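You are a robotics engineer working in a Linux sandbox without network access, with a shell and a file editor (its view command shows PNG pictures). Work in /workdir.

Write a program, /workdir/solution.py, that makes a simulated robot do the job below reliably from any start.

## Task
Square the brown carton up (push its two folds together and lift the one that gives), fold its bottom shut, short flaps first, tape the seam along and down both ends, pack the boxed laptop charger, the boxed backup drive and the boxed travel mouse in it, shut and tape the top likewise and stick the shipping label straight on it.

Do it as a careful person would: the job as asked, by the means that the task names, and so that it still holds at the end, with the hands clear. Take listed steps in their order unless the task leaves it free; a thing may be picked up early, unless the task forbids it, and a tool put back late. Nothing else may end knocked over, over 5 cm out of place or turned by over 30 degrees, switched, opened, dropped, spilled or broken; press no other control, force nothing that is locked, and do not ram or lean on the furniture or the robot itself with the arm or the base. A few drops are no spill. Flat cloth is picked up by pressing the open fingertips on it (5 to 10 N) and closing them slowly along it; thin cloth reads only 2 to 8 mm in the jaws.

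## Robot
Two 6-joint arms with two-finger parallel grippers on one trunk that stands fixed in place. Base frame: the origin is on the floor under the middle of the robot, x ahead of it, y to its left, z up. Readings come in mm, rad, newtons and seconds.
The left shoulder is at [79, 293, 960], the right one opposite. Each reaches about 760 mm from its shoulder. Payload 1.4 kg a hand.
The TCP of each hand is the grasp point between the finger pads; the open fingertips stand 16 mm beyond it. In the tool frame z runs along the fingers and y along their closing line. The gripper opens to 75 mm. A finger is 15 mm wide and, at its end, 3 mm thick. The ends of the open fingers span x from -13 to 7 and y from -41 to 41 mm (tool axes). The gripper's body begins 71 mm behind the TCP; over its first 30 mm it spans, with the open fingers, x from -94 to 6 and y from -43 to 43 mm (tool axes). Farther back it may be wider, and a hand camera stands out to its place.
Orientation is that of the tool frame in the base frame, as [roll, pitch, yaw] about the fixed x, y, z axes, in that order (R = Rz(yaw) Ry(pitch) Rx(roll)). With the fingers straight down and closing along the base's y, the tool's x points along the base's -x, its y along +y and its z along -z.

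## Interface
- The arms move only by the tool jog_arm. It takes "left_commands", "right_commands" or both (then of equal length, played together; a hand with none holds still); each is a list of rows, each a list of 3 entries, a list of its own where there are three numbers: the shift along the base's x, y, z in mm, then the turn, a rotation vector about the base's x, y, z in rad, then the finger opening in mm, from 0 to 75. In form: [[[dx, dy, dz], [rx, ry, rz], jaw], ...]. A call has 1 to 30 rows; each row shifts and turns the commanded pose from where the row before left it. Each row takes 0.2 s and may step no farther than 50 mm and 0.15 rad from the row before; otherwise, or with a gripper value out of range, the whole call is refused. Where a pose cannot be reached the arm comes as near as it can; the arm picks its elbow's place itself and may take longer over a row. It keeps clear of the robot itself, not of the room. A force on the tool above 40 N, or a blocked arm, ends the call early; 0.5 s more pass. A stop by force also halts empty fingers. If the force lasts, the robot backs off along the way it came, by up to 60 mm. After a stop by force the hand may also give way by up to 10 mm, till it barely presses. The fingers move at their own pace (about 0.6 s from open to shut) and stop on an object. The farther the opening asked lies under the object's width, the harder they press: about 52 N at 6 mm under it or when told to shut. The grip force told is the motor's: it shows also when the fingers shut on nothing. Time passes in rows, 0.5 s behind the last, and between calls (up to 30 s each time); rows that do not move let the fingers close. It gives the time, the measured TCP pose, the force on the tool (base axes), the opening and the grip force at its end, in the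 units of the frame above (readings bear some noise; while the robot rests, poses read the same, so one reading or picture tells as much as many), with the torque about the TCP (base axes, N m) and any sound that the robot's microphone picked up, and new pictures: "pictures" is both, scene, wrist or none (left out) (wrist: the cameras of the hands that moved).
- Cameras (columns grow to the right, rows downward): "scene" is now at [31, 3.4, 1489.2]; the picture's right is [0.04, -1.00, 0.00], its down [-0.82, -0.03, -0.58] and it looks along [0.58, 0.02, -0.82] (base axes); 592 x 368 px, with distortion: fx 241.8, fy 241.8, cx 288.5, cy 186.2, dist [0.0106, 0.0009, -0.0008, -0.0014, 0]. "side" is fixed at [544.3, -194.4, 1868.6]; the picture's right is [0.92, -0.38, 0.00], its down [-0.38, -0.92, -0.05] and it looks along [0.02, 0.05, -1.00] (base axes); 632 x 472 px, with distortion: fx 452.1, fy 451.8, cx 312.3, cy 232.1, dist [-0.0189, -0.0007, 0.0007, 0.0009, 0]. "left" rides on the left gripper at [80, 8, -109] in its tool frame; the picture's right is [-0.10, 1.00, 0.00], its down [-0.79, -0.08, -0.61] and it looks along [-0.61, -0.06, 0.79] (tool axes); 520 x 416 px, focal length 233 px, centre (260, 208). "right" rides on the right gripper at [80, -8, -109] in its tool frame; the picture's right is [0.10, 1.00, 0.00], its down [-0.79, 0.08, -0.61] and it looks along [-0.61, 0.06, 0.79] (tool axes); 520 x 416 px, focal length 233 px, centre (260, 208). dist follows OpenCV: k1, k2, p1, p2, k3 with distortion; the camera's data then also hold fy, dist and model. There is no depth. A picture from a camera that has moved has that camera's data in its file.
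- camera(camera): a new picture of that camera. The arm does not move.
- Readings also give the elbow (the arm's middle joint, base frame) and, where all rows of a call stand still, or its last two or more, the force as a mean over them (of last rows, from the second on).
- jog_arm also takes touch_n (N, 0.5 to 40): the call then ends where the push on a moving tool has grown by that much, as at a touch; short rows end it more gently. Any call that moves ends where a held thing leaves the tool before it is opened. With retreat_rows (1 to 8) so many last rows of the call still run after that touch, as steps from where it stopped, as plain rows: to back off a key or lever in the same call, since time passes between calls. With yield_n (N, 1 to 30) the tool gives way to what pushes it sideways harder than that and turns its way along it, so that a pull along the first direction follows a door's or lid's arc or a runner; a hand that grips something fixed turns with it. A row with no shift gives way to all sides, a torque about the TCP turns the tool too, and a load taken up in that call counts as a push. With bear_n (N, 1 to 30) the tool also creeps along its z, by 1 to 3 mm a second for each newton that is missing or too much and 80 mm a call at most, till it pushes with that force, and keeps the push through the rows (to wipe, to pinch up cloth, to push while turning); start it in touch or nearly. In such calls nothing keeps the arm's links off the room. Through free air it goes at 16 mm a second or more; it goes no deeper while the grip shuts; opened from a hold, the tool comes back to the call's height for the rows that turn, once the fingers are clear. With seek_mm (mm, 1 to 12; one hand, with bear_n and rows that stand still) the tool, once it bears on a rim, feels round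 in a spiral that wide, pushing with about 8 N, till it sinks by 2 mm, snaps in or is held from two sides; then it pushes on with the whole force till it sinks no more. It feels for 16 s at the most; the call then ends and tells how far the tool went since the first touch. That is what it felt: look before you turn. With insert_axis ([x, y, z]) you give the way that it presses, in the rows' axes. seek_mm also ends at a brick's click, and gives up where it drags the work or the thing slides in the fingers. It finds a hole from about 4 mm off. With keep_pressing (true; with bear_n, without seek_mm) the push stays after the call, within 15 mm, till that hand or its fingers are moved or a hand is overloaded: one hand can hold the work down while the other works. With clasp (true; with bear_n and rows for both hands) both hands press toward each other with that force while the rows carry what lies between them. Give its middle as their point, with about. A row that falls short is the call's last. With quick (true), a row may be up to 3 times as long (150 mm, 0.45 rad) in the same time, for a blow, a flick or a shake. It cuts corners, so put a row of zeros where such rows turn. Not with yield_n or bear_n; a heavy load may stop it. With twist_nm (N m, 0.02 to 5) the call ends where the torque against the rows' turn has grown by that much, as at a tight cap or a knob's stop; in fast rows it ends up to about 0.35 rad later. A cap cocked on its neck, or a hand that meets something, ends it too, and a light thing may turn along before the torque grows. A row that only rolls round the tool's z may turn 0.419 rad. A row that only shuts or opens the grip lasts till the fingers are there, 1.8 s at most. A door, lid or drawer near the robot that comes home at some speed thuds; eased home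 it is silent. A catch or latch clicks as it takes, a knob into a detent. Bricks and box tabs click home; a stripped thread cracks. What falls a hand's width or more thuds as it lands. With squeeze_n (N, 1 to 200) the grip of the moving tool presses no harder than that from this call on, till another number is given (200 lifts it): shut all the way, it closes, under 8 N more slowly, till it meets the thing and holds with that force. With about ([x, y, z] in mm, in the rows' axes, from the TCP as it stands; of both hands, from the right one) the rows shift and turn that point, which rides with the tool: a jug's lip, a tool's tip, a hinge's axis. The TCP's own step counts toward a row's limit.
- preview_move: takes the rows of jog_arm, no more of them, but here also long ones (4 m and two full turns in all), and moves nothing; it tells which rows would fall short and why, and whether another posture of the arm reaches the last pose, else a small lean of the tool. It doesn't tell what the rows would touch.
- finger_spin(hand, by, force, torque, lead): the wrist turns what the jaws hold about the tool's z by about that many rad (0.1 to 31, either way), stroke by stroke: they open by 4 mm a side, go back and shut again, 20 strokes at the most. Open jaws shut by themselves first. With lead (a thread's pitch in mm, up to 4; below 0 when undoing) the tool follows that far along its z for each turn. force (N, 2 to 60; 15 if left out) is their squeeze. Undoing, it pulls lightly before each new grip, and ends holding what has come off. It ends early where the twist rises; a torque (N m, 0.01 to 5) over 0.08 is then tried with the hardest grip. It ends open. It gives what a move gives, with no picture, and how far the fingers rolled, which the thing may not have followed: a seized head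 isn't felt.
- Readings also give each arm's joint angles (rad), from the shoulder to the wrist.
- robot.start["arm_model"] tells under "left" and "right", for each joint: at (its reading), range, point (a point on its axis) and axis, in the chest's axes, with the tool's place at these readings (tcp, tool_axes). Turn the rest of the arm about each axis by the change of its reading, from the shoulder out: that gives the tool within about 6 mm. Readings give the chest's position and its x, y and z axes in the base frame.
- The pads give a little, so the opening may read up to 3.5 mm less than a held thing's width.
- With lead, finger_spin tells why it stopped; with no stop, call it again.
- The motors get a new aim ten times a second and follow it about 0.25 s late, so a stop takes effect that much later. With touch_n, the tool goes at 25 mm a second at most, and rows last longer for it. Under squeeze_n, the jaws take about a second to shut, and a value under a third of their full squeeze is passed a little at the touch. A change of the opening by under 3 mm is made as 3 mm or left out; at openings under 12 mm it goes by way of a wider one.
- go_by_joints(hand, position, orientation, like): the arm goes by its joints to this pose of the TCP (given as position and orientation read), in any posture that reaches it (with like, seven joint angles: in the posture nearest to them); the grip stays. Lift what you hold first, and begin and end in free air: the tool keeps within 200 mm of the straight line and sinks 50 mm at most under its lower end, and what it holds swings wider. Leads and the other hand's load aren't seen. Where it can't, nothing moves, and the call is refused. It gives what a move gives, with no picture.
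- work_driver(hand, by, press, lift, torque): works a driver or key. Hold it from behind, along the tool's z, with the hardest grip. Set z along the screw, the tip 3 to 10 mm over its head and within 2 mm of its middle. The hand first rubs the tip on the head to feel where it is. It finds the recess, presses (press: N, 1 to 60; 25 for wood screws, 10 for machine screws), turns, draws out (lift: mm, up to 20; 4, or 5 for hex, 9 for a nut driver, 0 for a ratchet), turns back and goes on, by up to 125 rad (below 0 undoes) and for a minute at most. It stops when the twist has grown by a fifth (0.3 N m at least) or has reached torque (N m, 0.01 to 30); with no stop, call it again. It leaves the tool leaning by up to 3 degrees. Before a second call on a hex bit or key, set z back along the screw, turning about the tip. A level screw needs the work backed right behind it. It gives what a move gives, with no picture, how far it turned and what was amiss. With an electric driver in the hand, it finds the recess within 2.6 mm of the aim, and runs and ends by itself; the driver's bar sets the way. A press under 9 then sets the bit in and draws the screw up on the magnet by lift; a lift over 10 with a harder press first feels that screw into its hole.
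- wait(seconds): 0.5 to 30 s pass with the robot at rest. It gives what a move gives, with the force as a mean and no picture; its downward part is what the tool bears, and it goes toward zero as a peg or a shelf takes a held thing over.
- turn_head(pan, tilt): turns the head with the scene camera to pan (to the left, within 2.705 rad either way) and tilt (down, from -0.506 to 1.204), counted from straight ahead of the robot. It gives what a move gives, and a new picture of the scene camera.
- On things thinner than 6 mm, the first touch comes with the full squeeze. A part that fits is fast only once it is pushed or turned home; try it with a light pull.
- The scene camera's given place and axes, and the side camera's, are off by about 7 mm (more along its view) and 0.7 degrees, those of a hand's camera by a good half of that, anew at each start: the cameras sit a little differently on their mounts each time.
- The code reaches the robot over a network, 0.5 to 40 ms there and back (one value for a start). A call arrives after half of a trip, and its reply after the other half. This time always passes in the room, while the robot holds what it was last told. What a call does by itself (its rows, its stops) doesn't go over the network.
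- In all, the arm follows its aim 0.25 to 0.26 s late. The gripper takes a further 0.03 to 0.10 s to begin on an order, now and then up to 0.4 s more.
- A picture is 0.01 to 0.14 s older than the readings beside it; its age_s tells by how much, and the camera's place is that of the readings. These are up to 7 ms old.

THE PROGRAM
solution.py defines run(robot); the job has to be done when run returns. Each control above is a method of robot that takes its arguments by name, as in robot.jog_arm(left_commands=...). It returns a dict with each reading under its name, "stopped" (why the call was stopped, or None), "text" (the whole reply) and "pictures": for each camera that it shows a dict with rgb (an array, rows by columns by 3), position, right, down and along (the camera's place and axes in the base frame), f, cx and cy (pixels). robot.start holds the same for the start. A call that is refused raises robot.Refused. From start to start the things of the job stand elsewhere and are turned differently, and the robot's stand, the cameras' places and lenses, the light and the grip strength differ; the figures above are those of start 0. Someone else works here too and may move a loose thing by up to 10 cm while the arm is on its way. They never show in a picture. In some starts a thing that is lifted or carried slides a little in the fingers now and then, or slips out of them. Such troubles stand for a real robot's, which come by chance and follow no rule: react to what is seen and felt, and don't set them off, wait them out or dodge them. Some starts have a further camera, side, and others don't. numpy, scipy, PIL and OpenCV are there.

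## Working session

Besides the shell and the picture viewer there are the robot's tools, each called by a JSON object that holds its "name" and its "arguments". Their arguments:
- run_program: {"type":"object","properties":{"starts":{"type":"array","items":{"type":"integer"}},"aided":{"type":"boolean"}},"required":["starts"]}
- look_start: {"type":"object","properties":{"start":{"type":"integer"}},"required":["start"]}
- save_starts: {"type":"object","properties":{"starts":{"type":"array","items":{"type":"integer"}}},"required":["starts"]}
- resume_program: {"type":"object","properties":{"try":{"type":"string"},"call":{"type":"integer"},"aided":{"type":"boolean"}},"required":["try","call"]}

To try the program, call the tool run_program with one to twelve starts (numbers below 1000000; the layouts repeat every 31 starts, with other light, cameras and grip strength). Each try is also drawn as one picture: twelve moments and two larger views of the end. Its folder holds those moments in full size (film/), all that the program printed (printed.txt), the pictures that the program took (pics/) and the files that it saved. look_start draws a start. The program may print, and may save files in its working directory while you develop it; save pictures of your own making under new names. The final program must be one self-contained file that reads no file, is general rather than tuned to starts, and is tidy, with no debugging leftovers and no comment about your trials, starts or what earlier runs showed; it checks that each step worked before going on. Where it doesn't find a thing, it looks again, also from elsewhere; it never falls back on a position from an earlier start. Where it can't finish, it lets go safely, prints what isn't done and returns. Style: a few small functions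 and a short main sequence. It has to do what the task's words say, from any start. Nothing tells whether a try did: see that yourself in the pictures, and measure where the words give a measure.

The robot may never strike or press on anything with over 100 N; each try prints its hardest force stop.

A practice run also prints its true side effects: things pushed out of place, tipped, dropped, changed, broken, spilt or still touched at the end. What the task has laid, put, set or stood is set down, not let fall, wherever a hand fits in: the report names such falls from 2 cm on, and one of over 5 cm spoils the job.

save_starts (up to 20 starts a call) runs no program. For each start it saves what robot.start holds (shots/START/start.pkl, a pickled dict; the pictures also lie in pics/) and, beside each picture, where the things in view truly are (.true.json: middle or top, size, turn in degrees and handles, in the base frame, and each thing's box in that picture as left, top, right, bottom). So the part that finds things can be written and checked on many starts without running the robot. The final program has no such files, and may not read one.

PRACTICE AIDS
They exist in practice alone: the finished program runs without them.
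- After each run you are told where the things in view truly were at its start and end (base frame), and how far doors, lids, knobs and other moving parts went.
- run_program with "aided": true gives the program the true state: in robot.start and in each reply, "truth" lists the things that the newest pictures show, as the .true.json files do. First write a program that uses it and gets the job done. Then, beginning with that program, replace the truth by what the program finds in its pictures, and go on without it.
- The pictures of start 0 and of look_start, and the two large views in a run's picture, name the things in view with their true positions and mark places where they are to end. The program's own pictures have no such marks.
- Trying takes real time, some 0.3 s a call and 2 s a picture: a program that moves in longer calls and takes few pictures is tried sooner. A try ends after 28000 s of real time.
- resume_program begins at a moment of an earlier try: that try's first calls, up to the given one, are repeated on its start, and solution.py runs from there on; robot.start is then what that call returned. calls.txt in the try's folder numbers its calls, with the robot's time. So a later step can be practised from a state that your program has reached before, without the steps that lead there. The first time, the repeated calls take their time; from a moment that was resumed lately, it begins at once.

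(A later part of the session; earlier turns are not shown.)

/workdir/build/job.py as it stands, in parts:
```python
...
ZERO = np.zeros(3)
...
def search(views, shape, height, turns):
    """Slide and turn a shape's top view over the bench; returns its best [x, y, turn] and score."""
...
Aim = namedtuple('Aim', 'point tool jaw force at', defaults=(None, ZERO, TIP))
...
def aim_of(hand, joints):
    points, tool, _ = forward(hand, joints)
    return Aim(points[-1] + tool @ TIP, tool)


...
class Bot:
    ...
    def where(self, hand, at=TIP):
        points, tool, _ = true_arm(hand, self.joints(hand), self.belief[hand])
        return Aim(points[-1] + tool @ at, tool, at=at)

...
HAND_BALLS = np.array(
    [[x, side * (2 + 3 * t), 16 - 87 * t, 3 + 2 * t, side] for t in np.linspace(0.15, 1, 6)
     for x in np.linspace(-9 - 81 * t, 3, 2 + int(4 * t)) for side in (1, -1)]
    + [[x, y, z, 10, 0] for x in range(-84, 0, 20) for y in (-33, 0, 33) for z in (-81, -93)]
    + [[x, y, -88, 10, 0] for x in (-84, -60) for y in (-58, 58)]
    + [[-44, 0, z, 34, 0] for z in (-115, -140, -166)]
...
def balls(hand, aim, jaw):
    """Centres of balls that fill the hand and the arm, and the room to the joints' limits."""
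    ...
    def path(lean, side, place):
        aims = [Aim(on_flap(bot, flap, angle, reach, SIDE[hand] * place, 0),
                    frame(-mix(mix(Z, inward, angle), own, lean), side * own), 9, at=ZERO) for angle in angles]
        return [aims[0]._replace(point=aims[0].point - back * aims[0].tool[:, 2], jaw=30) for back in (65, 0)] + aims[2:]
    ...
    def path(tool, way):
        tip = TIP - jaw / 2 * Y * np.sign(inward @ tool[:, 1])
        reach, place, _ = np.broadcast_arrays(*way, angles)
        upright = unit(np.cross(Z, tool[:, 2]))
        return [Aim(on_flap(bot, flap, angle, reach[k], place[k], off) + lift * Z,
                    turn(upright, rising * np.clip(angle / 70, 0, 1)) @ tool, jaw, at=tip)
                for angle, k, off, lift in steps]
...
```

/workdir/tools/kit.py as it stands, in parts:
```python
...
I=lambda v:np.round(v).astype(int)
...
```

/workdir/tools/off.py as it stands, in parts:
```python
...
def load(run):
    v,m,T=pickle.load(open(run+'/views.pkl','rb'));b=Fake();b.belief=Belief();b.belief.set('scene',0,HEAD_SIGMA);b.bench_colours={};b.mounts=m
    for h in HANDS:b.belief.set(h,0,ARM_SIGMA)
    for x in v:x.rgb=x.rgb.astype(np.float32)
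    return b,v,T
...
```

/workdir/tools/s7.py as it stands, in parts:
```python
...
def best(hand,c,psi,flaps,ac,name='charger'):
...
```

```bash
cd /workdir && cat > /tmp/d.py <<'EOF'
import sys,re; sys.path.insert(0,'/workdir/tools')
from kit import *
from scipy.optimize import minimize
O=pickle.load(open('/workdir/runs/069_start1/pv.pkl','rb'))+pickle.load(open('/workdir/runs/067_start1/pv.pkl','rb'))
n=len(HAND_BALLS);fing=HAND_BALLS[:,4]!=0;cam=(HAND_BALLS[:,0]>=0)&(HAND_BALLS[:,2]<-100);rack=abs(HAND_BALLS[:,1])==58;mot=HAND_BALLS[:,3]==34
grp=np.r_[np.where(fing,0,np.where(cam,1,np.where(rack,2,np.where(mot,3,4)))),5,6,7,7,8,8,8,9,9,10,10,11,11,11]
names='fing cam rack mot body J5 J4 fore4 foreM foreE upE upS'.split();R=np.r_[HAND_BALLS[:,3],[0]*14]
def tab(A,B):
    D=cdist(A,B)-R[:,None]-R;return np.array([[D[grp==i][:,grp==j].min() for j in range(12)] for i in range(12)])
ok=[];bad=[]
for (lp,lt),(rp,rt),lj,rj,d,t in O:
    m=re.search(r'\(row (\d+): ([^;]*);',t);k=int(m[1]) if m else 31;B=balls('right',Aim(rp,rt,at=ZERO),rj)[0]
    f=lambda k:tab(balls('left',Aim(lp+d*k,lt,at=ZERO),lj)[0],B)
    if m and 'meet' in m[2]: bad.append(f(k));ok+=[f(j) for j in range(max(0,k-7),k-1)]
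    else: ok+=[f(j) for j in range(max(0,k-8),k-2,2)]
real=[]
for run in('071','068','060'):
    Q=np.loadtxt(glob.glob('/workdir/runs/%s*/q.txt'%run)[0])
    l=[q for q in Q if q[0]==1][-1][1:7];r=[q for q in Q if q[0]==0][-1][1:7]
    real.append(tab(balls('left',aim_of('left',l),0)[0],balls('right',aim_of('right',r),0)[0]))
ok,bad,real=map(np.array,(ok,bad,real))
g=lambda T,p:(T-p[:,None]-p).reshape(len(T),-1).min(1)
def loss(p): return np.maximum(g(bad,p),0).sum()*4+np.maximum(-g(ok,p),0).sum()
rng=np.random.default_rng(0);best=None
for it in range(6):
    r=minimize(loss,np.array([0,10,0,10,0,55,60,55,50,60,80,70.])+rng.normal(0,10,12),method='Powell')
    if best is None or r.fun<best.fun:best=r
p=best.x;print(best.fun,dict(zip(names,I(p).tolist())));print('bad',np.sort(I(g(bad,p)))[::4],'ok',np.percentile(g(ok,p),[0,2,10,30,50]),'real',g(real,p))
for T in real: E=T-p[:,None]-p;print([(names[i//12],names[i%12],int(E.flat[i])) for i in np.argsort(E.ravel())[:4]])
EOF
python3 /tmp/d.py
```

```text
810.1865414145065 {'fing': -15, 'cam': -26, 'rack': -106, 'mot': 7, 'body': -5, 'J5': 68, 'J4': -406, 'fore4': -296, 'foreM': 38, 'foreE': 55, 'upE': 90, 'upS': 82}
bad [-33 -27 -25 -23 -20 -17 -16 -16 -13 -11 -10  -8  -7  -5  -3  -2   0   0   1   4   7] ok [-23.8  -8.8   3.2  17.8  31.7] real [-3.2  5.6 71.8]
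[('J5', 'upE', -3), ('J5', 'foreE', 12), ('J5', 'foreM', 22), ('mot', 'upE', 23)]
[('J5', 'upE', 5), ('J5', 'foreE', 26), ('mot', 'upE', 32), ('body', 'upE', 35)]
[('J5', 'body', 71), ('J5', 'mot', 82), ('J5', 'J5', 90), ('body', 'fing', 90)]
```

```bash
cd /workdir && wc -l src/*.py && cat src/10_base.py src/40_arms.py
```

```text
  138 src/10_base.py
  320 src/20_sight.py
   84 src/30_things.py
  145 src/40_arms.py
  107 src/45_plan.py
   76 src/50_survey.py
   35 src/60_gun.py
  109 src/62_square.py
  169 src/64_flaps.py
   42 src/66_tape.py
   55 src/68_turn.py
 1280 total
"""Square up a flat carton, shut and tape its bottom, pack it, shut and tape its top, label it.

Lengths are in mm, forces in N, angles in degrees (joint angles and rotation vectors in rad).
"""
from collections import namedtuple
from functools import partial
from itertools import cycle

import cv2
import numpy as np
from scipy.spatial.distance import cdist
from scipy.spatial.transform import Rotation

X, Y, Z = np.eye(3)
ZERO = np.zeros(3)
HANDS = ('left', 'right')
BENCH, ROOM_LEFT = 740.0, 480.0


class Trouble(Exception):
    """A step did not work."""


# ---------------------------------------------------------------- geometry

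def unit(v):
    return np.asarray(v, float) / np.linalg.norm(v)


def rot(vector):
    return cv2.Rodrigues(np.asarray(vector, float))[0]


def rotvec(matrix):
    return Rotation.from_matrix(matrix).as_rotvec()


def turn(axis, degrees):
    return rot(np.asarray(axis) * np.radians(degrees))


def mix(a, b, degrees):
    """Direction a, swung by an angle toward the perpendicular direction b."""
    return a * np.cos(np.radians(degrees)) + b * np.sin(np.radians(degrees))


def level(heading):
    return mix(X, Y, heading)


def heading_of(v):
    return np.degrees(np.arctan2(v[1], v[0]))


def wrap(degrees, period=360):
    return (degrees + period / 2) % period - period / 2


def on_bench(p, height=0.0):
    return np.array([p[0], p[1], BENCH + height])


def frame(fingers, camera_side):
    """Tool frame with the fingers along one direction and the camera toward another."""
    z = unit(fingers)
    x = unit(camera_side - z * (z @ camera_side))
    return np.column_stack([x, np.cross(z, x), z])


def reaching(heading, slope, roll=0.0):
    """Tool frame whose fingers point along a heading and down by a slope, camera below."""
    ahead = level(heading)
    return frame(mix(ahead, -Z, slope), mix(-Z, -ahead, slope)) @ turn(Z, roll)


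# ---------------------------------------------------------------- the arms' build

JOINT_MIN = np.array([-2.583, -1.536, 0.035, -1.536, 0.035, -2.059])
JOINT_MAX = np.array([3.019, 2.059, 3.054, 1.536, 3.107, 2.059])
STIFFNESS = np.array([330e3, 400e3, 280e3, 14e3, 12e3, 10e3])
LINKS = np.array([[0, 0, 0], [20, 0, 0], [20, 0, 264], [265, 0, 324], [339, 0, 324],
                  [374.3, 0, 324], [505.3, 0, 280.0]])
LINK_WEIGHTS, FLEX = [0, 0, 12, 5, 4.5, 8, 3], 1.05e-6
SIDE = {'left': 1, 'right': -1}
TIP = np.array([-3, 0, 16.0])


def shoulder(hand):
    return np.array([60, 300 * SIDE[hand], 960.0])


def forward(hand, joints):
    """Points on the six joint axes and the TCP, the tool frame, and the axes."""
    side = SIDE[hand]
    points = LINKS + shoulder(hand)
    axes = np.array([-side * Z, Y, Y, Y, side * Z, -side * X])
    tool = np.column_stack([-Z, Y, X])
    for j, angle in enumerate(joints - np.array([0, 0, np.pi / 2, 0, np.pi / 2, 0])):
        step = rot(axes[j] * angle)
        points[j + 1:] = points[j] + (points[j + 1:] - points[j]) @ step.T
        axes[j + 1:] = axes[j + 1:] @ step.T
        tool = step @ tool
    return points, tool, axes


def inverse(hand, tcp, tool):
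    """Joint angles for a pose, and the room (degrees, or mm / 2 of reach) left to the limits."""
    side = SIDE[hand]
    wrist = tcp - tool @ [44, 0, 166.3] - shoulder(hand)
    swing = np.arctan2(wrist[1], wrist[0])
    local = rot(-swing * Z) @ tool
    pitch = np.arctan2(-local[2, 2], local[0, 2])
    pitch += 2 * np.pi * (pitch < -2)
    yaw = np.arcsin(np.clip(local[1, 2], -1, 1))
    out = np.hypot(wrist[0], wrist[1]) - 20 - 74 * np.cos(pitch)
    up = wrist[2] + 74 * np.sin(pitch)
    upper, fore, span = 264, np.hypot(245, 60), np.hypot(out, up)
    bend = np.arccos(np.clip((span ** 2 + upper ** 2 - fore ** 2) / (2 * span * upper), -1, 1))
    lift = np.arctan2(out, up) - bend
    dip = np.arctan2(upper * np.cos(lift) - up, out - upper * np.sin(lift)) + np.arctan2(60, 245)
    rest = (rot(pitch * Y) @ rot(yaw * Z)).T @ local
    joints = np.array([-side * swing, lift, dip - lift + np.pi / 2, pitch - dip,
                       np.pi / 2 + side * yaw, -side * np.arctan2(rest[2, 1], rest[1, 1])])
    room = np.degrees(min((joints - JOINT_MIN).min(), (JOINT_MAX - joints).min()))
    return joints, min(room, (upper + fore - span) / 2)


def droop(hand, joints):
    """How far the links bend under their own weight, as joint angles."""
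    points, _, axes = forward(hand, joints)
    moments = np.cross(points[None] - points[:6, None], -Z) * np.triu([LINK_WEIGHTS] * 6)[..., None]
    return FLEX * (axes * moments.sum(1)).sum(1)


def true_arm(hand, joints, errors):
    """Like forward, for an arm whose errors are six joint offsets and a shift."""
    points, tool, axes = forward(hand, joints + errors[:6] + droop(hand, joints))
    return points + errors[6:9], tool, axes


# ---------------------------------------------------------------- moving the arms

Aim = namedtuple('Aim', 'point tool jaw force at', defaults=(None, ZERO, TIP))
Aim.__doc__ = 'The tool point at goes to point and exerts force there; jaw None leaves the grip.'
GIVE = np.r_[[0.28] * 3, [0.03] * 3]
REST = np.array([0.0, -0.3, 1.35, 0.55, 1.57, 0.0])


def tcp_of(aim):
    return aim.point - aim.tool @ aim.at


def aim_of(hand, joints):
    points, tool, _ = forward(hand, joints)
    return Aim(points[-1] + tool @ TIP, tool)


def between(a, b, share):
    start = tcp_of(a) + a.tool @ b.at
    return Aim(start + share * (b.point - start), rot(share * rotvec(b.tool @ a.tool.T)) @ a.tool,
               b.jaw, a.force + share * (b.force - a.force), b.at)


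class Bot:
    """The robot, with its arms' errors taken out as far as the pictures have shown them."""

    def __init__(self, robot):
        self.robot, self.reply, self.belief = robot, robot.start, Belief()
        self.belief.set('scene', 0, HEAD_SIGMA)
        self.mounts, self.sent, self.aims, self.bench_colours = {}, {}, {}, {}
        self.jaws = dict.fromkeys(HANDS, 75.0)
        self.loads = dict.fromkeys(HANDS, (0.0, ZERO))
        for hand in HANDS:
            self.belief.set(hand, 0, ARM_SIGMA)
            self.take_up(hand)
            (tcp, tool), (eye, axes) = self.sent[hand], camera_pose(robot.start['pictures'][hand])
            self.mounts[hand] = tool.T @ (eye - tcp), tool.T @ axes

    def note(self, *words):
        pass

    def take_up(self, hand):
        """Go on from where the hand has got to."""
        self.sent[hand] = (np.array(self.reply[hand + '_position'], float),
                           Rotation.from_euler('xyz', self.reply[hand + '_orientation']).as_matrix())
        self.aims[hand] = self.where(hand)

    def readings(self, hand):
        return np.delete(self.reply[hand + '_joint angles'], 2)

    def joints(self, hand):
        """The joint readings, less what the links give under load."""
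        return self.readings(hand) - GIVE * (inverse(hand, *self.sent[hand])[0] - self.readings(hand))

    def where(self, hand, at=TIP):
        points, tool, _ = true_arm(hand, self.joints(hand), self.belief[hand])
        return Aim(points[-1] + tool @ at, tool, at=at)

    def gap(self, hand):
        return self.reply[hand + '_finger_gap']

    def force(self, hand):
        return np.array(self.reply.get(hand + '_mean force', self.reply[hand + '_contact_force']))

    def shifted(self, hand, shift=ZERO, **changes):
        return self.aims[hand]._replace(point=self.aims[hand].point + shift, **{'jaw': None, **changes})

    def command(self, hand, aim):
        """The joint command that brings the true tool to the aim, bearing its force and load."""
        errors = self.belief[hand]
        joints = inverse(hand, tcp_of(aim) - errors[6:9], aim.tool)[0]
        points, _, axes = forward(hand, joints)
        weight, middle = self.loads[hand]
        moments = (np.cross(aim.point - points[:6], aim.force)
                   + np.cross(tcp_of(aim) + aim.tool @ middle - points[:6], weight * Z))
        bearing = (1 + GIVE) * (axes * moments).sum(1) / STIFFNESS
        return joints - errors[:6] - droop(hand, joints) + bearing

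    def move(self, speed=25, swing=0.11, hold=1, **paths):
        """Move the named hands in step, on straight lines through an aim or a list of aims."""
        paths = {hand: path if isinstance(path, list) else [path] for hand, path in paths.items()}
        steps = {hand: [] for hand in paths}
        for stage in zip(*paths.values()):
            legs = [(hand, self.aims[hand], goal) for hand, goal in zip(paths, stage)]
            count = int(max(max(np.linalg.norm(b.point - between(a, b, 0).point) / speed,
                                np.linalg.norm(rotvec(b.tool @ a.tool.T)) / swing,
                                np.linalg.norm(b.force - a.force) / 4) for _, a, b in legs) + 0.999) or 1
            for hand, a, b in legs:
                steps[hand] += [(self.command(hand, between(a, b, (k + 1) / count)), b.jaw) for k in range(count)]
                self.aims[hand] = b
        self.play(steps, hold)

    def travel(self, hold=1, **goals):
        """Move the named hands through free air by their joints, to aims or joint angles."""
        legs = {}
        for hand, goal in goals.items():
            goal = goal if isinstance(goal, Aim) else aim_of(hand, goal)
            legs[hand] = inverse(hand, *self.sent[hand])[0], self.command(hand, goal), goal.jaw
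            self.aims[hand] = goal
        count = int(max(abs(b - a) @ [9, 6, 6, 5, 5, 4] for a, b, _ in legs.values()) * 0.8) + 2
        shares = (1 - np.cos(np.pi * np.arange(1, count + 1) / count)) / 4 + np.arange(1, count + 1) / count / 2
        self.play({hand: [(a + share * (b - a), jaw) for share in shares]
                   for hand, (a, b, jaw) in legs.items()}, hold)

    def grip(self, hand, jaw):
        self.move(hold=3, **{hand: self.shifted(hand, jaw=jaw)})
        return self.gap(hand)

    def play(self, steps, hold):
        """Send joint commands as rows; a call that is cut short is a trouble."""
        rows = {hand: [] for hand in steps}
        for stage in zip(*steps.values()):
            changes = {}
            for hand, (joints, jaw) in zip(steps, stage):
                points, tool, _ = forward(hand, np.clip(joints, JOINT_MIN + [0, 0, 0.15, 0, 0, 0] + 0.005,
                                                        JOINT_MAX - 0.005))
                changes[hand] = points[-1] - self.sent[hand][0], rotvec(tool @ self.sent[hand][1].T)
                self.sent[hand] = points[-1], tool
                self.jaws[hand] = self.jaws[hand] if jaw is None else float(jaw)
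            parts = int(max(max(np.linalg.norm(shift) / 49, np.linalg.norm(spin) / 0.147)
                            for shift, spin in changes.values())) + 1
            for hand, (shift, spin) in changes.items():
                rows[hand] += [[(shift / parts).tolist(), (spin / parts).tolist(), self.jaws[hand]]] * parts
        for hand in rows:
            rows[hand] += [[[0, 0, 0], [0, 0, 0], self.jaws[hand]]] * hold
        for first in range(0, len(rows[hand]), 30):
            self.reply = self.robot.jog_arm(
                pictures='none', **{hand + '_commands': rows[hand][first:first + 30] for hand in rows})
            if self.reply['stopped'] or 'out of reach' in self.reply['text']:
                for hand in rows:
                    self.take_up(hand)
                raise Trouble(self.reply['stopped'] or 'a pose is out of reach')

    def snap(self, camera):
        picture = self.robot.camera(camera=camera)['pictures'][camera]
        if camera == 'scene':
            view = View(camera, picture)
        else:
            view = View(camera, picture, self.joints(camera), self.mounts[camera])
        view.place(self.belief)
        if camera in self.bench_colours:
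            view.classify(self.bench_colours[camera])
        return view
```

```bash
cd /workdir && cat src/45_plan.py src/30_things.py
```

```text
# ---------------------------------------------------------------- keeping clear

HAND_BALLS = np.array(
    [[x, side * (2 + 3 * t), 16 - 87 * t, 3 + 2 * t, side] for t in np.linspace(0.15, 1, 6)
     for x in np.linspace(-9 - 81 * t, 3, 2 + int(4 * t)) for side in (1, -1)]
    + [[x, y, z, 10, 0] for x in range(-84, 0, 20) for y in (-33, 0, 33) for z in (-81, -93)]
    + [[x, y, -88, 10, 0] for x in (-84, -60) for y in (-58, 58)]
    + [[-44, 0, z, 34, 0] for z in (-115, -140, -166)]
    + [[x, 0, -116, 7, 0] for x in range(0, 61, 15)] + [[83, 0, -109, 19, 0]], float)
RADII = np.r_[HAND_BALLS[:, 3], [42] * 2, [36] * 12]
BERTHS = np.r_[HAND_BALLS[:, 3] + 4, [54] * 2, [48] * 7, [80] * 5]
FROM_TIP = np.r_[np.clip((TIP[2] - HAND_BALLS[:, 2]) / 100, 0.15, 1), [1] * 14]


def balls(hand, aim, jaw):
    """Centres of balls that fill the hand and the arm, and the room to the joints' limits."""
    joints, room = inverse(hand, tcp_of(aim), aim.tool)
    points = forward(hand, joints)[0]
    local = HAND_BALLS[:, :3] + HAND_BALLS[:, 4:] * jaw / 2 * Y
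    return np.vstack([tcp_of(aim) + local @ aim.tool.T, np.linspace(points[4], points[3], 2),
                      np.linspace(points[3], points[2], 7), np.linspace(points[2], points[1], 5)]), room


def obstacles(bot, ignore=(), touched=()):
    """The faces of the things' solids, and whether the fingertips are meant to touch them."""
    return [(*faces(solid), name in touched) for name in bot.belief.shapes if name not in ('mat', *ignore)
            for solid in bot.belief.solids(name)]


def ease(hand, aim, jaw, walls, other=None):
    """How freely the hand stands there: the least of its clearance (mm) and its joints' room."""
    centres, room = balls(hand, aim, jaw)
    gaps = [ROOM_LEFT - centres[:, 1] - RADII]
    for normals, offsets, touched in walls + [(Z[None], BENCH, True)]:
        gap = (centres @ normals.T - offsets).max(1) - RADII
        gaps.append((gap + 2) / FROM_TIP if touched else gap)
    if other is not None:
        gaps.append((cdist(centres, other[0]) - BERTHS).min(1) - BERTHS)
    return min(2 * room, np.min(gaps))


def other_hand(hand):
    return HANDS[hand == 'left']


def choose(bot, hand, plans, scenes, beside=(None,), enough=25):
    """The plan (a list of aims) whose tightest aim is the easiest; earlier plans win ties.

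    scenes are the obstacles, and beside the other hand's aims, at each step of a plan.
    """
    mate = other_hand(hand)
    others = [aim and balls(mate, aim, bot.jaws[mate] if aim.jaw is None else aim.jaw) for aim in beside]
    best, best_ease = None, -np.inf
    for plan in plans:
        least, jaw = enough, bot.jaws[hand]
        for aim in plan:
            if least > best_ease:
                least = min(least, 2 * inverse(hand, tcp_of(aim), aim.tool)[1])
        for aim, walls, other in zip(plan, cycle(scenes), cycle(others)):
            jaw = jaw if aim.jaw is None else aim.jaw
            if least > best_ease:
                least = min(least, ease(hand, aim, jaw, walls, other))
        if least > best_ease:
            best, best_ease = plan, least
        if best_ease >= enough:
            break
    bot.note('ease', hand, round(best_ease), describe(best[0].tool))
    if best_ease < 0:
        raise Trouble(f'the {hand} hand finds no room')
    return best


def describe(tool):
    heading, slope = heading_of(tool[:, 2]), np.degrees(np.arcsin(-tool[2, 2]))
    return round(heading), round(slope), round(heading_of((reaching(heading, slope).T @ tool)[:, 0]))


TOOLS = [reaching(heading, slope, roll) for slope in (60, 70, 50, 80, 40, 30, 20)
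         for heading in range(-140, 141, 20) for roll in range(-180, 180, 30)]


def go(bot, hand, goal, ignore=()):
    """Travel through free air to an aim or to joint angles, by the clearest of a few ways."""
    end = inverse(hand, tcp_of(goal), goal.tool)[0] if isinstance(goal, Aim) else goal
    start, walls, mate = bot.readings(hand), obstacles(bot, ignore), other_hand(hand)
    other = balls(mate, bot.where(mate), bot.jaws[mate])
    raised = [np.r_[q[0], REST[1:3], q[3:]] for q in (start, end)]
    ways = [[], [(start + end) / 2 + [0, -0.3, -0.1, 0.2, 0, 0]], [(start + end) / 4 + REST / 2], [REST], raised]

    def way_ease(way):
        stops = [start, *way, end]
        return min(20, *(ease(hand, aim_of(hand, np.clip(q, JOINT_MIN + 0.2, JOINT_MAX - 0.2)), 75, walls, other)
                         for a, b in zip(stops, stops[1:]) for q in np.linspace(a, b, 9)[1:-1]))
    for joints in max(ways, key=way_ease):
        bot.travel(hold=0, **{hand: joints})
    bot.travel(**{hand: goal})


def pointing_at(hand, target, distance):
    """Aims from which the hand's camera has the target in the free half of its picture."""
    straight = heading_of(target - shoulder(hand))
    for slope in (55, 45, 65, 35):
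        for heading in straight - SIDE[hand] * np.array([25, 10, 40, -5]):
            tool = reaching(heading, slope)
            yield [Aim(target - tool @ [10, 0, distance], tool, 75)]


# ---------------------------------------------------------------- the things' shapes

ITEMS = {'charger': ('blue', 120, 55, 34), 'drive': ('green', 100, 52, 24), 'mouse': ('orange', 95, 56, 36)}
LONG, SHORT, FLAP, BOARD = 210.0, 150.0, 76.0, 3.5
WALL = 91.0
UPSIDE_DOWN, UPRIGHT = WALL + FLAP, WALL + BOARD


def placed(pose):
    """Origin on the bench and the two level axes of a pose [x, y, turn, ...]."""
    return on_bench(pose), level(pose[2]), level(pose[2] + 90)


def mat_shape(pose):
    origin, u, v = placed(pose)
    return [slab('mat', origin, 179.7 * u, 179.7 * v, 0.1 * Z)]


def item_shape(name, pose):
    colour, length, width, height = ITEMS[name]
    origin, u, v = placed(pose)
    return [slab(colour, origin, (length - 0.7) / 2 * u, (width - 0.7) / 2 * v, (height - 0.5) * Z)]


def creases(pose):
    """The four creases of the lying carton [x, y, turn, opening]: the low fold first, the high third."""
    origin, u, _ = placed(pose)
    low, up = origin - LONG / 2 * u + BOARD * Z, SHORT * mix(u, Z, pose[3])
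    return [low, low + LONG * u, low + LONG * u + up, low + up]


def tube_shape(pose):
    """The carton lying on a long wall; its bottom flaps point toward -v."""
    v, corners, solids = placed(pose)[2], creases(pose), []
    for k, (a, b) in enumerate(zip(corners, corners[1:] + corners[:1])):
        along, half = unit(b - a), WALL / 2 - 4 * (k % 2)
        skin = BOARD * np.cross(v, along)
        solids.append(slab('card', (a + b) / 2, (b - a) / 2, half * v, skin))
        solids.append(slab('card', (a + b) / 2, (b - a) / 2 - 3 * along, (half + FLAP) * v, skin))
    return solids


def flat_shape(pose):
    return tube_shape([*pose[:3], 2])


def hinges(rim, pose):
    """Middle, half length and inward direction of the upper hinges of the standing carton.

    The pose is [x, y, turn, skew, then the four flaps' angles]; turn is the heading of its
    left end, and the hinges come in the order left, right, near, far.
    """
    middle, along, across = on_bench(pose, rim), level(pose[2]), level(pose[2] - 90 + pose[3])
    ends = [(middle + side * (LONG + BOARD) / 2 * along - 4 * Z, SHORT / 2 * across, side * np.cross(across, Z))
            for side in (1, -1)]
    return ends + [(middle - side * (SHORT + BOARD) / 2 * across, LONG / 2 * along, side * np.cross(along, Z))
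                   for side in (1, -1)]


def box_shape(rim, pose):
    solids = []
    for (middle, half, inward), angle in zip(hinges(rim, pose), pose[4:]):
        drop, flap = (middle[2] - BENCH) / 2 * Z, FLAP / 2 * mix(Z, inward, angle)
        skin = BOARD * mix(-inward, Z, angle)
        solids.append(slab('card', middle - drop + BOARD / 2 * inward, half, drop, -BOARD * inward))
        solids.append(slab('card', middle + flap - skin / 2, half - 3 * unit(half), flap, skin))
    return solids


def gun_shape(pose):
    """The tape gun on its side, about the roll's middle; u runs from the handle to the roller."""
    origin, u, v = placed(pose)
    ring = np.array([mix(u, v, angle) for angle in range(0, 360, 20)])
    return [prism('tape', origin + 4 * Z + 54 * ring, 50 * Z), prism('red', origin + 53 * Z + 38.3 * ring, 2 * Z),
            slab('red', origin - 127 * u - 26.5 * v + 14 * Z, 64 * u, 10.5 * v, 30 * Z)]


def feeder_shape(pose):
    """The label feeder and the label on it, about the label's middle; u runs across the label."""
    origin, u, v = placed(pose)
    return [slab('dark', origin + 26 * v, 60 * u, 59 * v, 74 * Z),
            slab('white', origin + 75 * Z, 38.5 * u, 57.5 * v, 0.1 * Z)]
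```

```bash
cd /workdir && cat src/62_square.py src/64_flaps.py
```

```text
# ---------------------------------------------------------------- squaring the carton up

def lower_tip(tool, jaw):
    return TIP - (jaw / 2 + 3) * Y * np.sign(tool[2, 1])


def toward_low_fold(pose, slope):
    """Frame of the right hand as it works on the high fold."""
    heading = min(pose[2] + 180, 72)
    return frame(mix(level(heading), -Z, slope), level(heading + 90))


def stop_low_fold(bot):
    """Stand the left fingertips on the bench, as a stop for the low fold."""
    pose = bot.belief['carton']
    _, u, v = placed(pose)
    tool = frame(mix(u, -Z, 55), -v)
    stop = Aim(on_bench(creases(pose)[0] - 11 * u), tool, 0, at=lower_tip(tool, 0))
    go(bot, 'left', stop._replace(point=stop.point + 70 * Z))
    bot.move(15, left=stop._replace(point=stop.point + 6 * Z))
    bot.move(5, left=stop._replace(force=-3 * Z))
    bot.move(left=stop._replace(force=6 * u - 16 * Z))


def crack(bot, push):
    """Push the high fold toward the stop with a finger's edge, and lift it till the carton gives."""
    pose = bot.belief['carton']
    u = level(pose[2])
    high, tool = creases(pose)[2], toward_low_fold(pose, 55)
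    under = lower_tip(tool, 0)
    edge, beside = 2 * TIP - under, on_bench(high + 18 * u)
    go(bot, 'right', Aim(beside + 70 * Z, tool, 0, at=under))
    bot.move(15, right=Aim(beside + 6 * Z, tool, at=under))
    bot.move(5, right=Aim(beside - 3 * Z, tool, None, -2 * Z, under))
    height = high[2] + 0.5 + bot.where('right', under).point[2] - BENCH
    for _ in range(4):
        bot.move(12, hold=0, right=Aim(high + 30 * u + Z, tool, at=edge))
        bot.move(7, right=[Aim(high + out * u, tool, at=edge) for out in (25, -15)])
        miss = bot.where('right', edge).point[2] - height
        if abs(miss) < 1.3:
            break
        high[2] -= 0.8 * miss
    for force in (7, push):
        start = bot.where('right', edge).point
        bot.move(right=Aim(start, tool, None, -force * u - Z, edge))
    for angle in (8, 14, 20, 26, 36, 46):
        given = np.linalg.norm(bot.where('right', edge).point - start + 360 * u) < 349
        if angle < 30 or given:
            point = start + SHORT * (mix(u, Z, angle) - mix(u, Z, 2))
            bot.move(8, right=Aim(point, tool, None, -(6 if given else push) * mix(u, Z, angle / 2.5), edge))
    bot.move(12, right=Aim(start + 8 * u + 25 * Z, tool, at=edge))
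    bot.move(right=Aim(start + 30 * u + 80 * Z, tool, 34, at=edge))
    bot.belief.mean[bot.belief.slots['carton'][3]] = 16 if given else 2
    glance(bot, 'right', 'carton', [5, 5, 2, 6], (30, 20, 12, 6, 4))
    bot.note('cracked', given, bot.belief['carton'])
    return bot.belief['carton'][3] > 7


def fold_over(bot):
    """Fork the high fold and swing it up and well past square, so that it springs back to square."""
    pose = bot.belief['carton']
    u = level(pose[2])
    foot = creases(pose)[1]

    def fork(angle, force, out=0):
        slope = max(50, np.degrees(np.arccos(0.65 * np.sin(np.radians(angle)))) * (angle > 90))
        tool = toward_low_fold(pose, slope)
        point = foot + (153 - min(22, 4 + angle / 2)) * mix(u, Z, angle) + 2 * mix(-Z, u, angle)
        return Aim(point + out * u, tool, 34, force, lower_tip(tool, 28))
    bot.move(15, right=[fork(pose[3], ZERO, 25), fork(pose[3], ZERO), fork(pose[3], -5 * u)])
    bot.move(10, right=[fork(angle, -5 * u) for angle in np.linspace(pose[3], 75, 5)[1:]]
             + [fork(90, -4 * u - 8 * Z)])
    bot.move(left=bot.shifted('left', -6 * u + 4 * Z, force=ZERO))
    bot.move(left=bot.shifted('left', -70 * u + 100 * Z))
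    go(bot, 'left', REST)
    bot.move(10, right=[fork(angle, -2 * u - 12 * Z) for angle in (105, 120, 130, 140)])
    bot.show('over')
    bot.move(12, right=[fork(angle, -6 * Z) for angle in (125, 110, 95)] + [fork(88, ZERO)])
    bot.move(15, right=bot.shifted('right', 60 * u + 45 * Z))
    bot.belief.mean[bot.belief.slots['carton'][3]] = 87
    bot.note('tube', watch(bot, 'carton', on_bench(pose, 80), [10, 10, 5, 5])[1], bot.belief['carton'])


def tip_up(bot, place):
    """Lift the squared carton by its upper long bottom flap, and stand it on its top flaps."""
    pose = bot.belief['carton']
    ahead = placed(pose)[2]
    hinge = np.mean(creases(pose)[2:], 0) + BOARD / 2 * Z - WALL / 2 * ahead

    def pinch(hinge, ahead, slope, jaw=None):
        tool = frame(mix(ahead, -Z, slope), np.cross(ahead, Z))
        return Aim(hinge - 42 * tool[:, 2], tool, jaw, at=ZERO)
    go(bot, 'left', REST)
    go(bot, 'right', pinch(hinge - 85 * ahead + 30 * Z, ahead, 35, 75))
    bot.move(15, right=[pinch(hinge - back * ahead - down * Z, ahead, 32) for back, down in ((75, 12), (0, 12), (0, 0))])
    if not 0.7 < bot.grip('right', 0) < 8:
        bot.note('gap', bot.gap('right'))
    bot.move(12, right=pinch(hinge + 50 * Z + 10 * ahead, ahead, 55))
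    ahead = level(place[2] - 90)
    foot = on_bench(place) - 56 * ahead - 30 * level(place[2])
    bot.move(12, hold=2, right=pinch(foot + 244 * mix(Z, ahead, 8), ahead, 72))
    bot.move(8, right=[pinch(foot + 228 * mix(Z, ahead, angle), ahead, 72) for angle in (12, 23)])
    bot.grip('right', 30)
    bot.move(8, right=[pinch(foot + 228 * mix(Z, ahead, angle), ahead, 72) for angle in (32, 42)])
    bot.grip('right', 45)
    bot.move(15, right=bot.shifted('right', 70 * Z - 45 * ahead))
    bot.belief.set('carton', [*place, 0, 0, 0, 0, -5], [1] * 8, partial(box_shape, UPSIDE_DOWN))


# ---------------------------------------------------------------- folding flaps

LEFT_END, RIGHT_END, NEAR, FAR = range(4)


def rim(bot):
    return bot.belief.shapes['carton'].args[0]


def hinge(bot, flap):
    return hinges(rim(bot), bot.belief['carton'])[flap]


def on_flap(bot, flap, angle, reach, along, off):
    """A point off the middle plane of an upper flap that is folded in by an angle."""
    middle, half, inward = hinge(bot, flap)
    return middle + along * unit(half) + reach * mix(Z, inward, angle) + off * mix(-inward, Z, angle)


def scene_with(bot, angles, touched=(), held=None):
    """The obstacles as they are once some flaps stand at other angles, without a flap that is held."""
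    pose = bot.belief['carton']
    pose[4 + np.array(list(angles), int)] = list(angles.values())
    return obstacles(bot, ['carton']) + [(*faces(solid), k // 2 in touched)
                                         for k, solid in enumerate(box_shape(rim(bot), pose)) if (k - 1) / 2 != held]


def believe_flaps(bot, angles):
    for flap, angle in angles.items():
        bot.belief.mean[bot.belief.slots['carton'][4 + flap]] = angle


def believe_square(bot):
    """The carton has been pushed square about its near wall."""
    middle = hinge(bot, NEAR)[0] + (SHORT + BOARD) / 2 * hinge(bot, NEAR)[2]
    bot.belief.mean[bot.belief.slots['carton'][[0, 1, 3]]] = *middle[:2], 0


def pinch_flap(bot, hand, flap, angles=(), reach=58, shared=2):
    """Pinch a long flap at the hand's own end and bear down; gives aims that swing it through some angles.

    The other hand stays where it is for the first few of the steps.
    """
    _, half, inward = hinge(bot, flap)
    own, now = SIDE[hand] * unit(half), bot.belief['carton'][4 + flap]
    angles = [now, now, *angles]

    def path(lean, side, place):
        aims = [Aim(on_flap(bot, flap, angle, reach, SIDE[hand] * place, 0),
                    frame(-mix(mix(Z, inward, angle), own, lean), side * own), 9, at=ZERO) for angle in angles]
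        return [aims[0]._replace(point=aims[0].point - back * aims[0].tool[:, 2], jaw=30) for back in (65, 0)] + aims[2:]
    aims = choose(bot, hand, (path(lean, side, place) for place in (85, 75, 65, 55) for lean in (70, 80, 60, 50, 40, 30, 20, 10, 0)
                              for side in (1, -1)), [scene_with(bot, {}, [flap], flap)],
                  [bot.where(other_hand(hand))] * shared + [None] * len(angles), 14)
    go(bot, hand, aims[0])
    bot.move(12, **{hand: aims[1]})
    if not 0.7 < bot.grip(hand, 0) < 8:
        raise Trouble('the flap is not in the fingers')
    bot.move(**{hand: bot.shifted(hand, force=-3 * Z)})
    return [aim._replace(jaw=None, force=-3 * Z) for aim in aims[2:]]


def withdraw(bot, hand, jaw=None):
    """Ease off, open the jaws if told, and draw the hand back."""
    if jaw:
        bot.move(hold=3, **{hand: bot.shifted(hand, force=ZERO, jaw=jaw)})
    lift = 0 if jaw else 30
    bot.move(15, **{hand: bot.shifted(hand, lift * Z - 60 * bot.aims[hand].tool[:, 2], force=ZERO)})


def flap_path(bot, hand, flap, angles, ways, tools, jaw=0, others={}, beside=None, rising=0):
    """Aims that swing a flap through some angles with a fingertip, by the clearest of the tools and ways.

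    A way is the reach from the hinge and the place along it, for all angles or for each. With open
    jaws the flap stands between the fingers, and the outer finger pushes it. The last aim also has
    to suit the angles of other flaps, and an aim of the other hand, if these are given. The fingers
    get steeper by rising as the flap goes down.
    """
    inward, now = hinge(bot, flap)[2], bot.belief['carton'][4 + flap]
    steps = [(now, 0, 30, 45 if jaw else 10), (now, 0, 25, 0), (now, 0, 4, 0)]
    steps += [(angle, k, 2, 0) for k, angle in enumerate(angles)]

    def path(tool, way):
        tip = TIP - jaw / 2 * Y * np.sign(inward @ tool[:, 1])
        reach, place, _ = np.broadcast_arrays(*way, angles)
        upright = unit(np.cross(Z, tool[:, 2]))
        return [Aim(on_flap(bot, flap, angle, reach[k], place[k], off) + lift * Z,
                    turn(upright, rising * np.clip(angle / 70, 0, 1)) @ tool, jaw, at=tip)
                for angle, k, off, lift in steps]
    scenes = [scene_with(bot, {flap: step[0]}, [flap]) for step in steps[:-1]]
    scenes.append(scene_with(bot, {flap: angles[-1], **others}, range(max(flap, RIGHT_END) + 1 + (flap == NEAR))))
    mate = bot.where(other_hand(hand))
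    return choose(bot, hand, (path(tool, way) for tool in tools for way in ways), scenes,
                  [mate] * len(scenes[1:]) + [beside or mate], 20)


def follow(bot, hand, aims):
    go(bot, hand, aims[0])
    bot.move(12, **{hand: aims[1:]})
    bot.show(hand)


def straddling(closing, slopes, twists=(0,)):
    """Tool frames whose jaws close along a level direction."""
    ahead = np.cross(closing, Z)
    return [frame(fingers, side * np.cross(turn(Z, twist) @ closing, fingers)) for twist in twists for slope in slopes
            for fingers in [turn(Z, twist) @ mix(ahead, -Z, slope)] for side in (1, -1)]


def shut_short_flaps(bot):
    """Fold the short flaps, each while the other hand holds the carton; the right hand ends on both."""
    along = level(bot.belief['carton'][2])
    go(bot, 'right', REST)
    bot.move(8, left=pinch_flap(bot, 'left', NEAR, (-12, -20, -8), 65, 3))
    believe_flaps(bot, {NEAR: -5})
    believe_square(bot)
    follow(bot, 'right', flap_path(bot, 'right', RIGHT_END, (25, 48, 72, 88, 88),
                                   [((60, 60, 55, 45, 22), (-57, -57, -55, -45, -35))],
                                   [reaching(heading, slope, roll) for slope in (60, 55, 65, 50) for heading in range(20, 101, 10)
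                                    for roll in range(-90, 91, 15)], rising=25))
    bot.move(right=bot.shifted('right', force=-8 * Z))
    bot.show('pressed')
    withdraw(bot, 'left', 30)
    believe_flaps(bot, {RIGHT_END: 88, NEAR: -2})
    bot.show('near let go')
    follow(bot, 'left', flap_path(bot, 'left', LEFT_END, (25, 50, 75, 92, 92), [((58, 58, 55, 50, 25), s) for s in (-10, -25)],
                                  [tool for tool in TOOLS if tool[2, 2] > -0.8]))
    bot.move(left=bot.shifted('left', force=-7 * Z))
    bot.show('pressed')
    withdraw(bot, 'right')
    believe_flaps(bot, {LEFT_END: 90, RIGHT_END: 45})
    follow(bot, 'right', flap_path(bot, 'right', RIGHT_END, (60, 78, 95), [(66, s) for s in (-25, -30, -20)],
                                   straddling(along, (70, 75, 65, 80), (0, -10)), 75, {FAR: 50}))
    believe_flaps(bot, {RIGHT_END: 90})
    withdraw(bot, 'left')
    bot.show('covered')


def shut_long_flaps(bot):
    along = level(bot.belief['carton'][2])
    aims = pinch_flap(bot, 'left', FAR, (15, 30, 48, 64, 78), shared=5)
    bot.move(10, left=aims[:3])
    withdraw(bot, 'right')
    go(bot, 'right', REST)
    bot.move(10, left=aims[3:])
    cover = partial(flap_path, bot, 'left', NEAR, (55, 72, 90), [(55, s) for s in (50, 65)],
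                    straddling(np.cross(along, Z), (50, 40, 60, 30), (0, 10, 20, -10)), 45)
    believe_flaps(bot, {FAR: 90})
    later = cover()[-1]
    believe_flaps(bot, {FAR: 78})
    aims = flap_path(bot, 'right', FAR, (80, 90), [(55, s) for s in (-35, -55)], TOOLS, beside=later)
    follow(bot, 'right', aims[:-1])
    withdraw(bot, 'left', 14)
    bot.show('left away')
    bot.move(12, right=[aims[-1], aims[-1]._replace(force=-8 * Z)])
    believe_flaps(bot, {FAR: 90})
    bot.show('far down')
    bot.move(10, left=pinch_flap(bot, 'left', NEAR, (15, 30, 48, 64, 78, 60, 40), shared=9))
    believe_flaps(bot, {NEAR: 38})
    withdraw(bot, 'left', 30)
    bot.show('released')
    follow(bot, 'left', cover())
    believe_flaps(bot, {NEAR: 90})
    bot.move(left=bot.shifted('left', force=-12 * Z))
    withdraw(bot, 'right')
    go(bot, 'right', REST)
    bot.show('shut')
```

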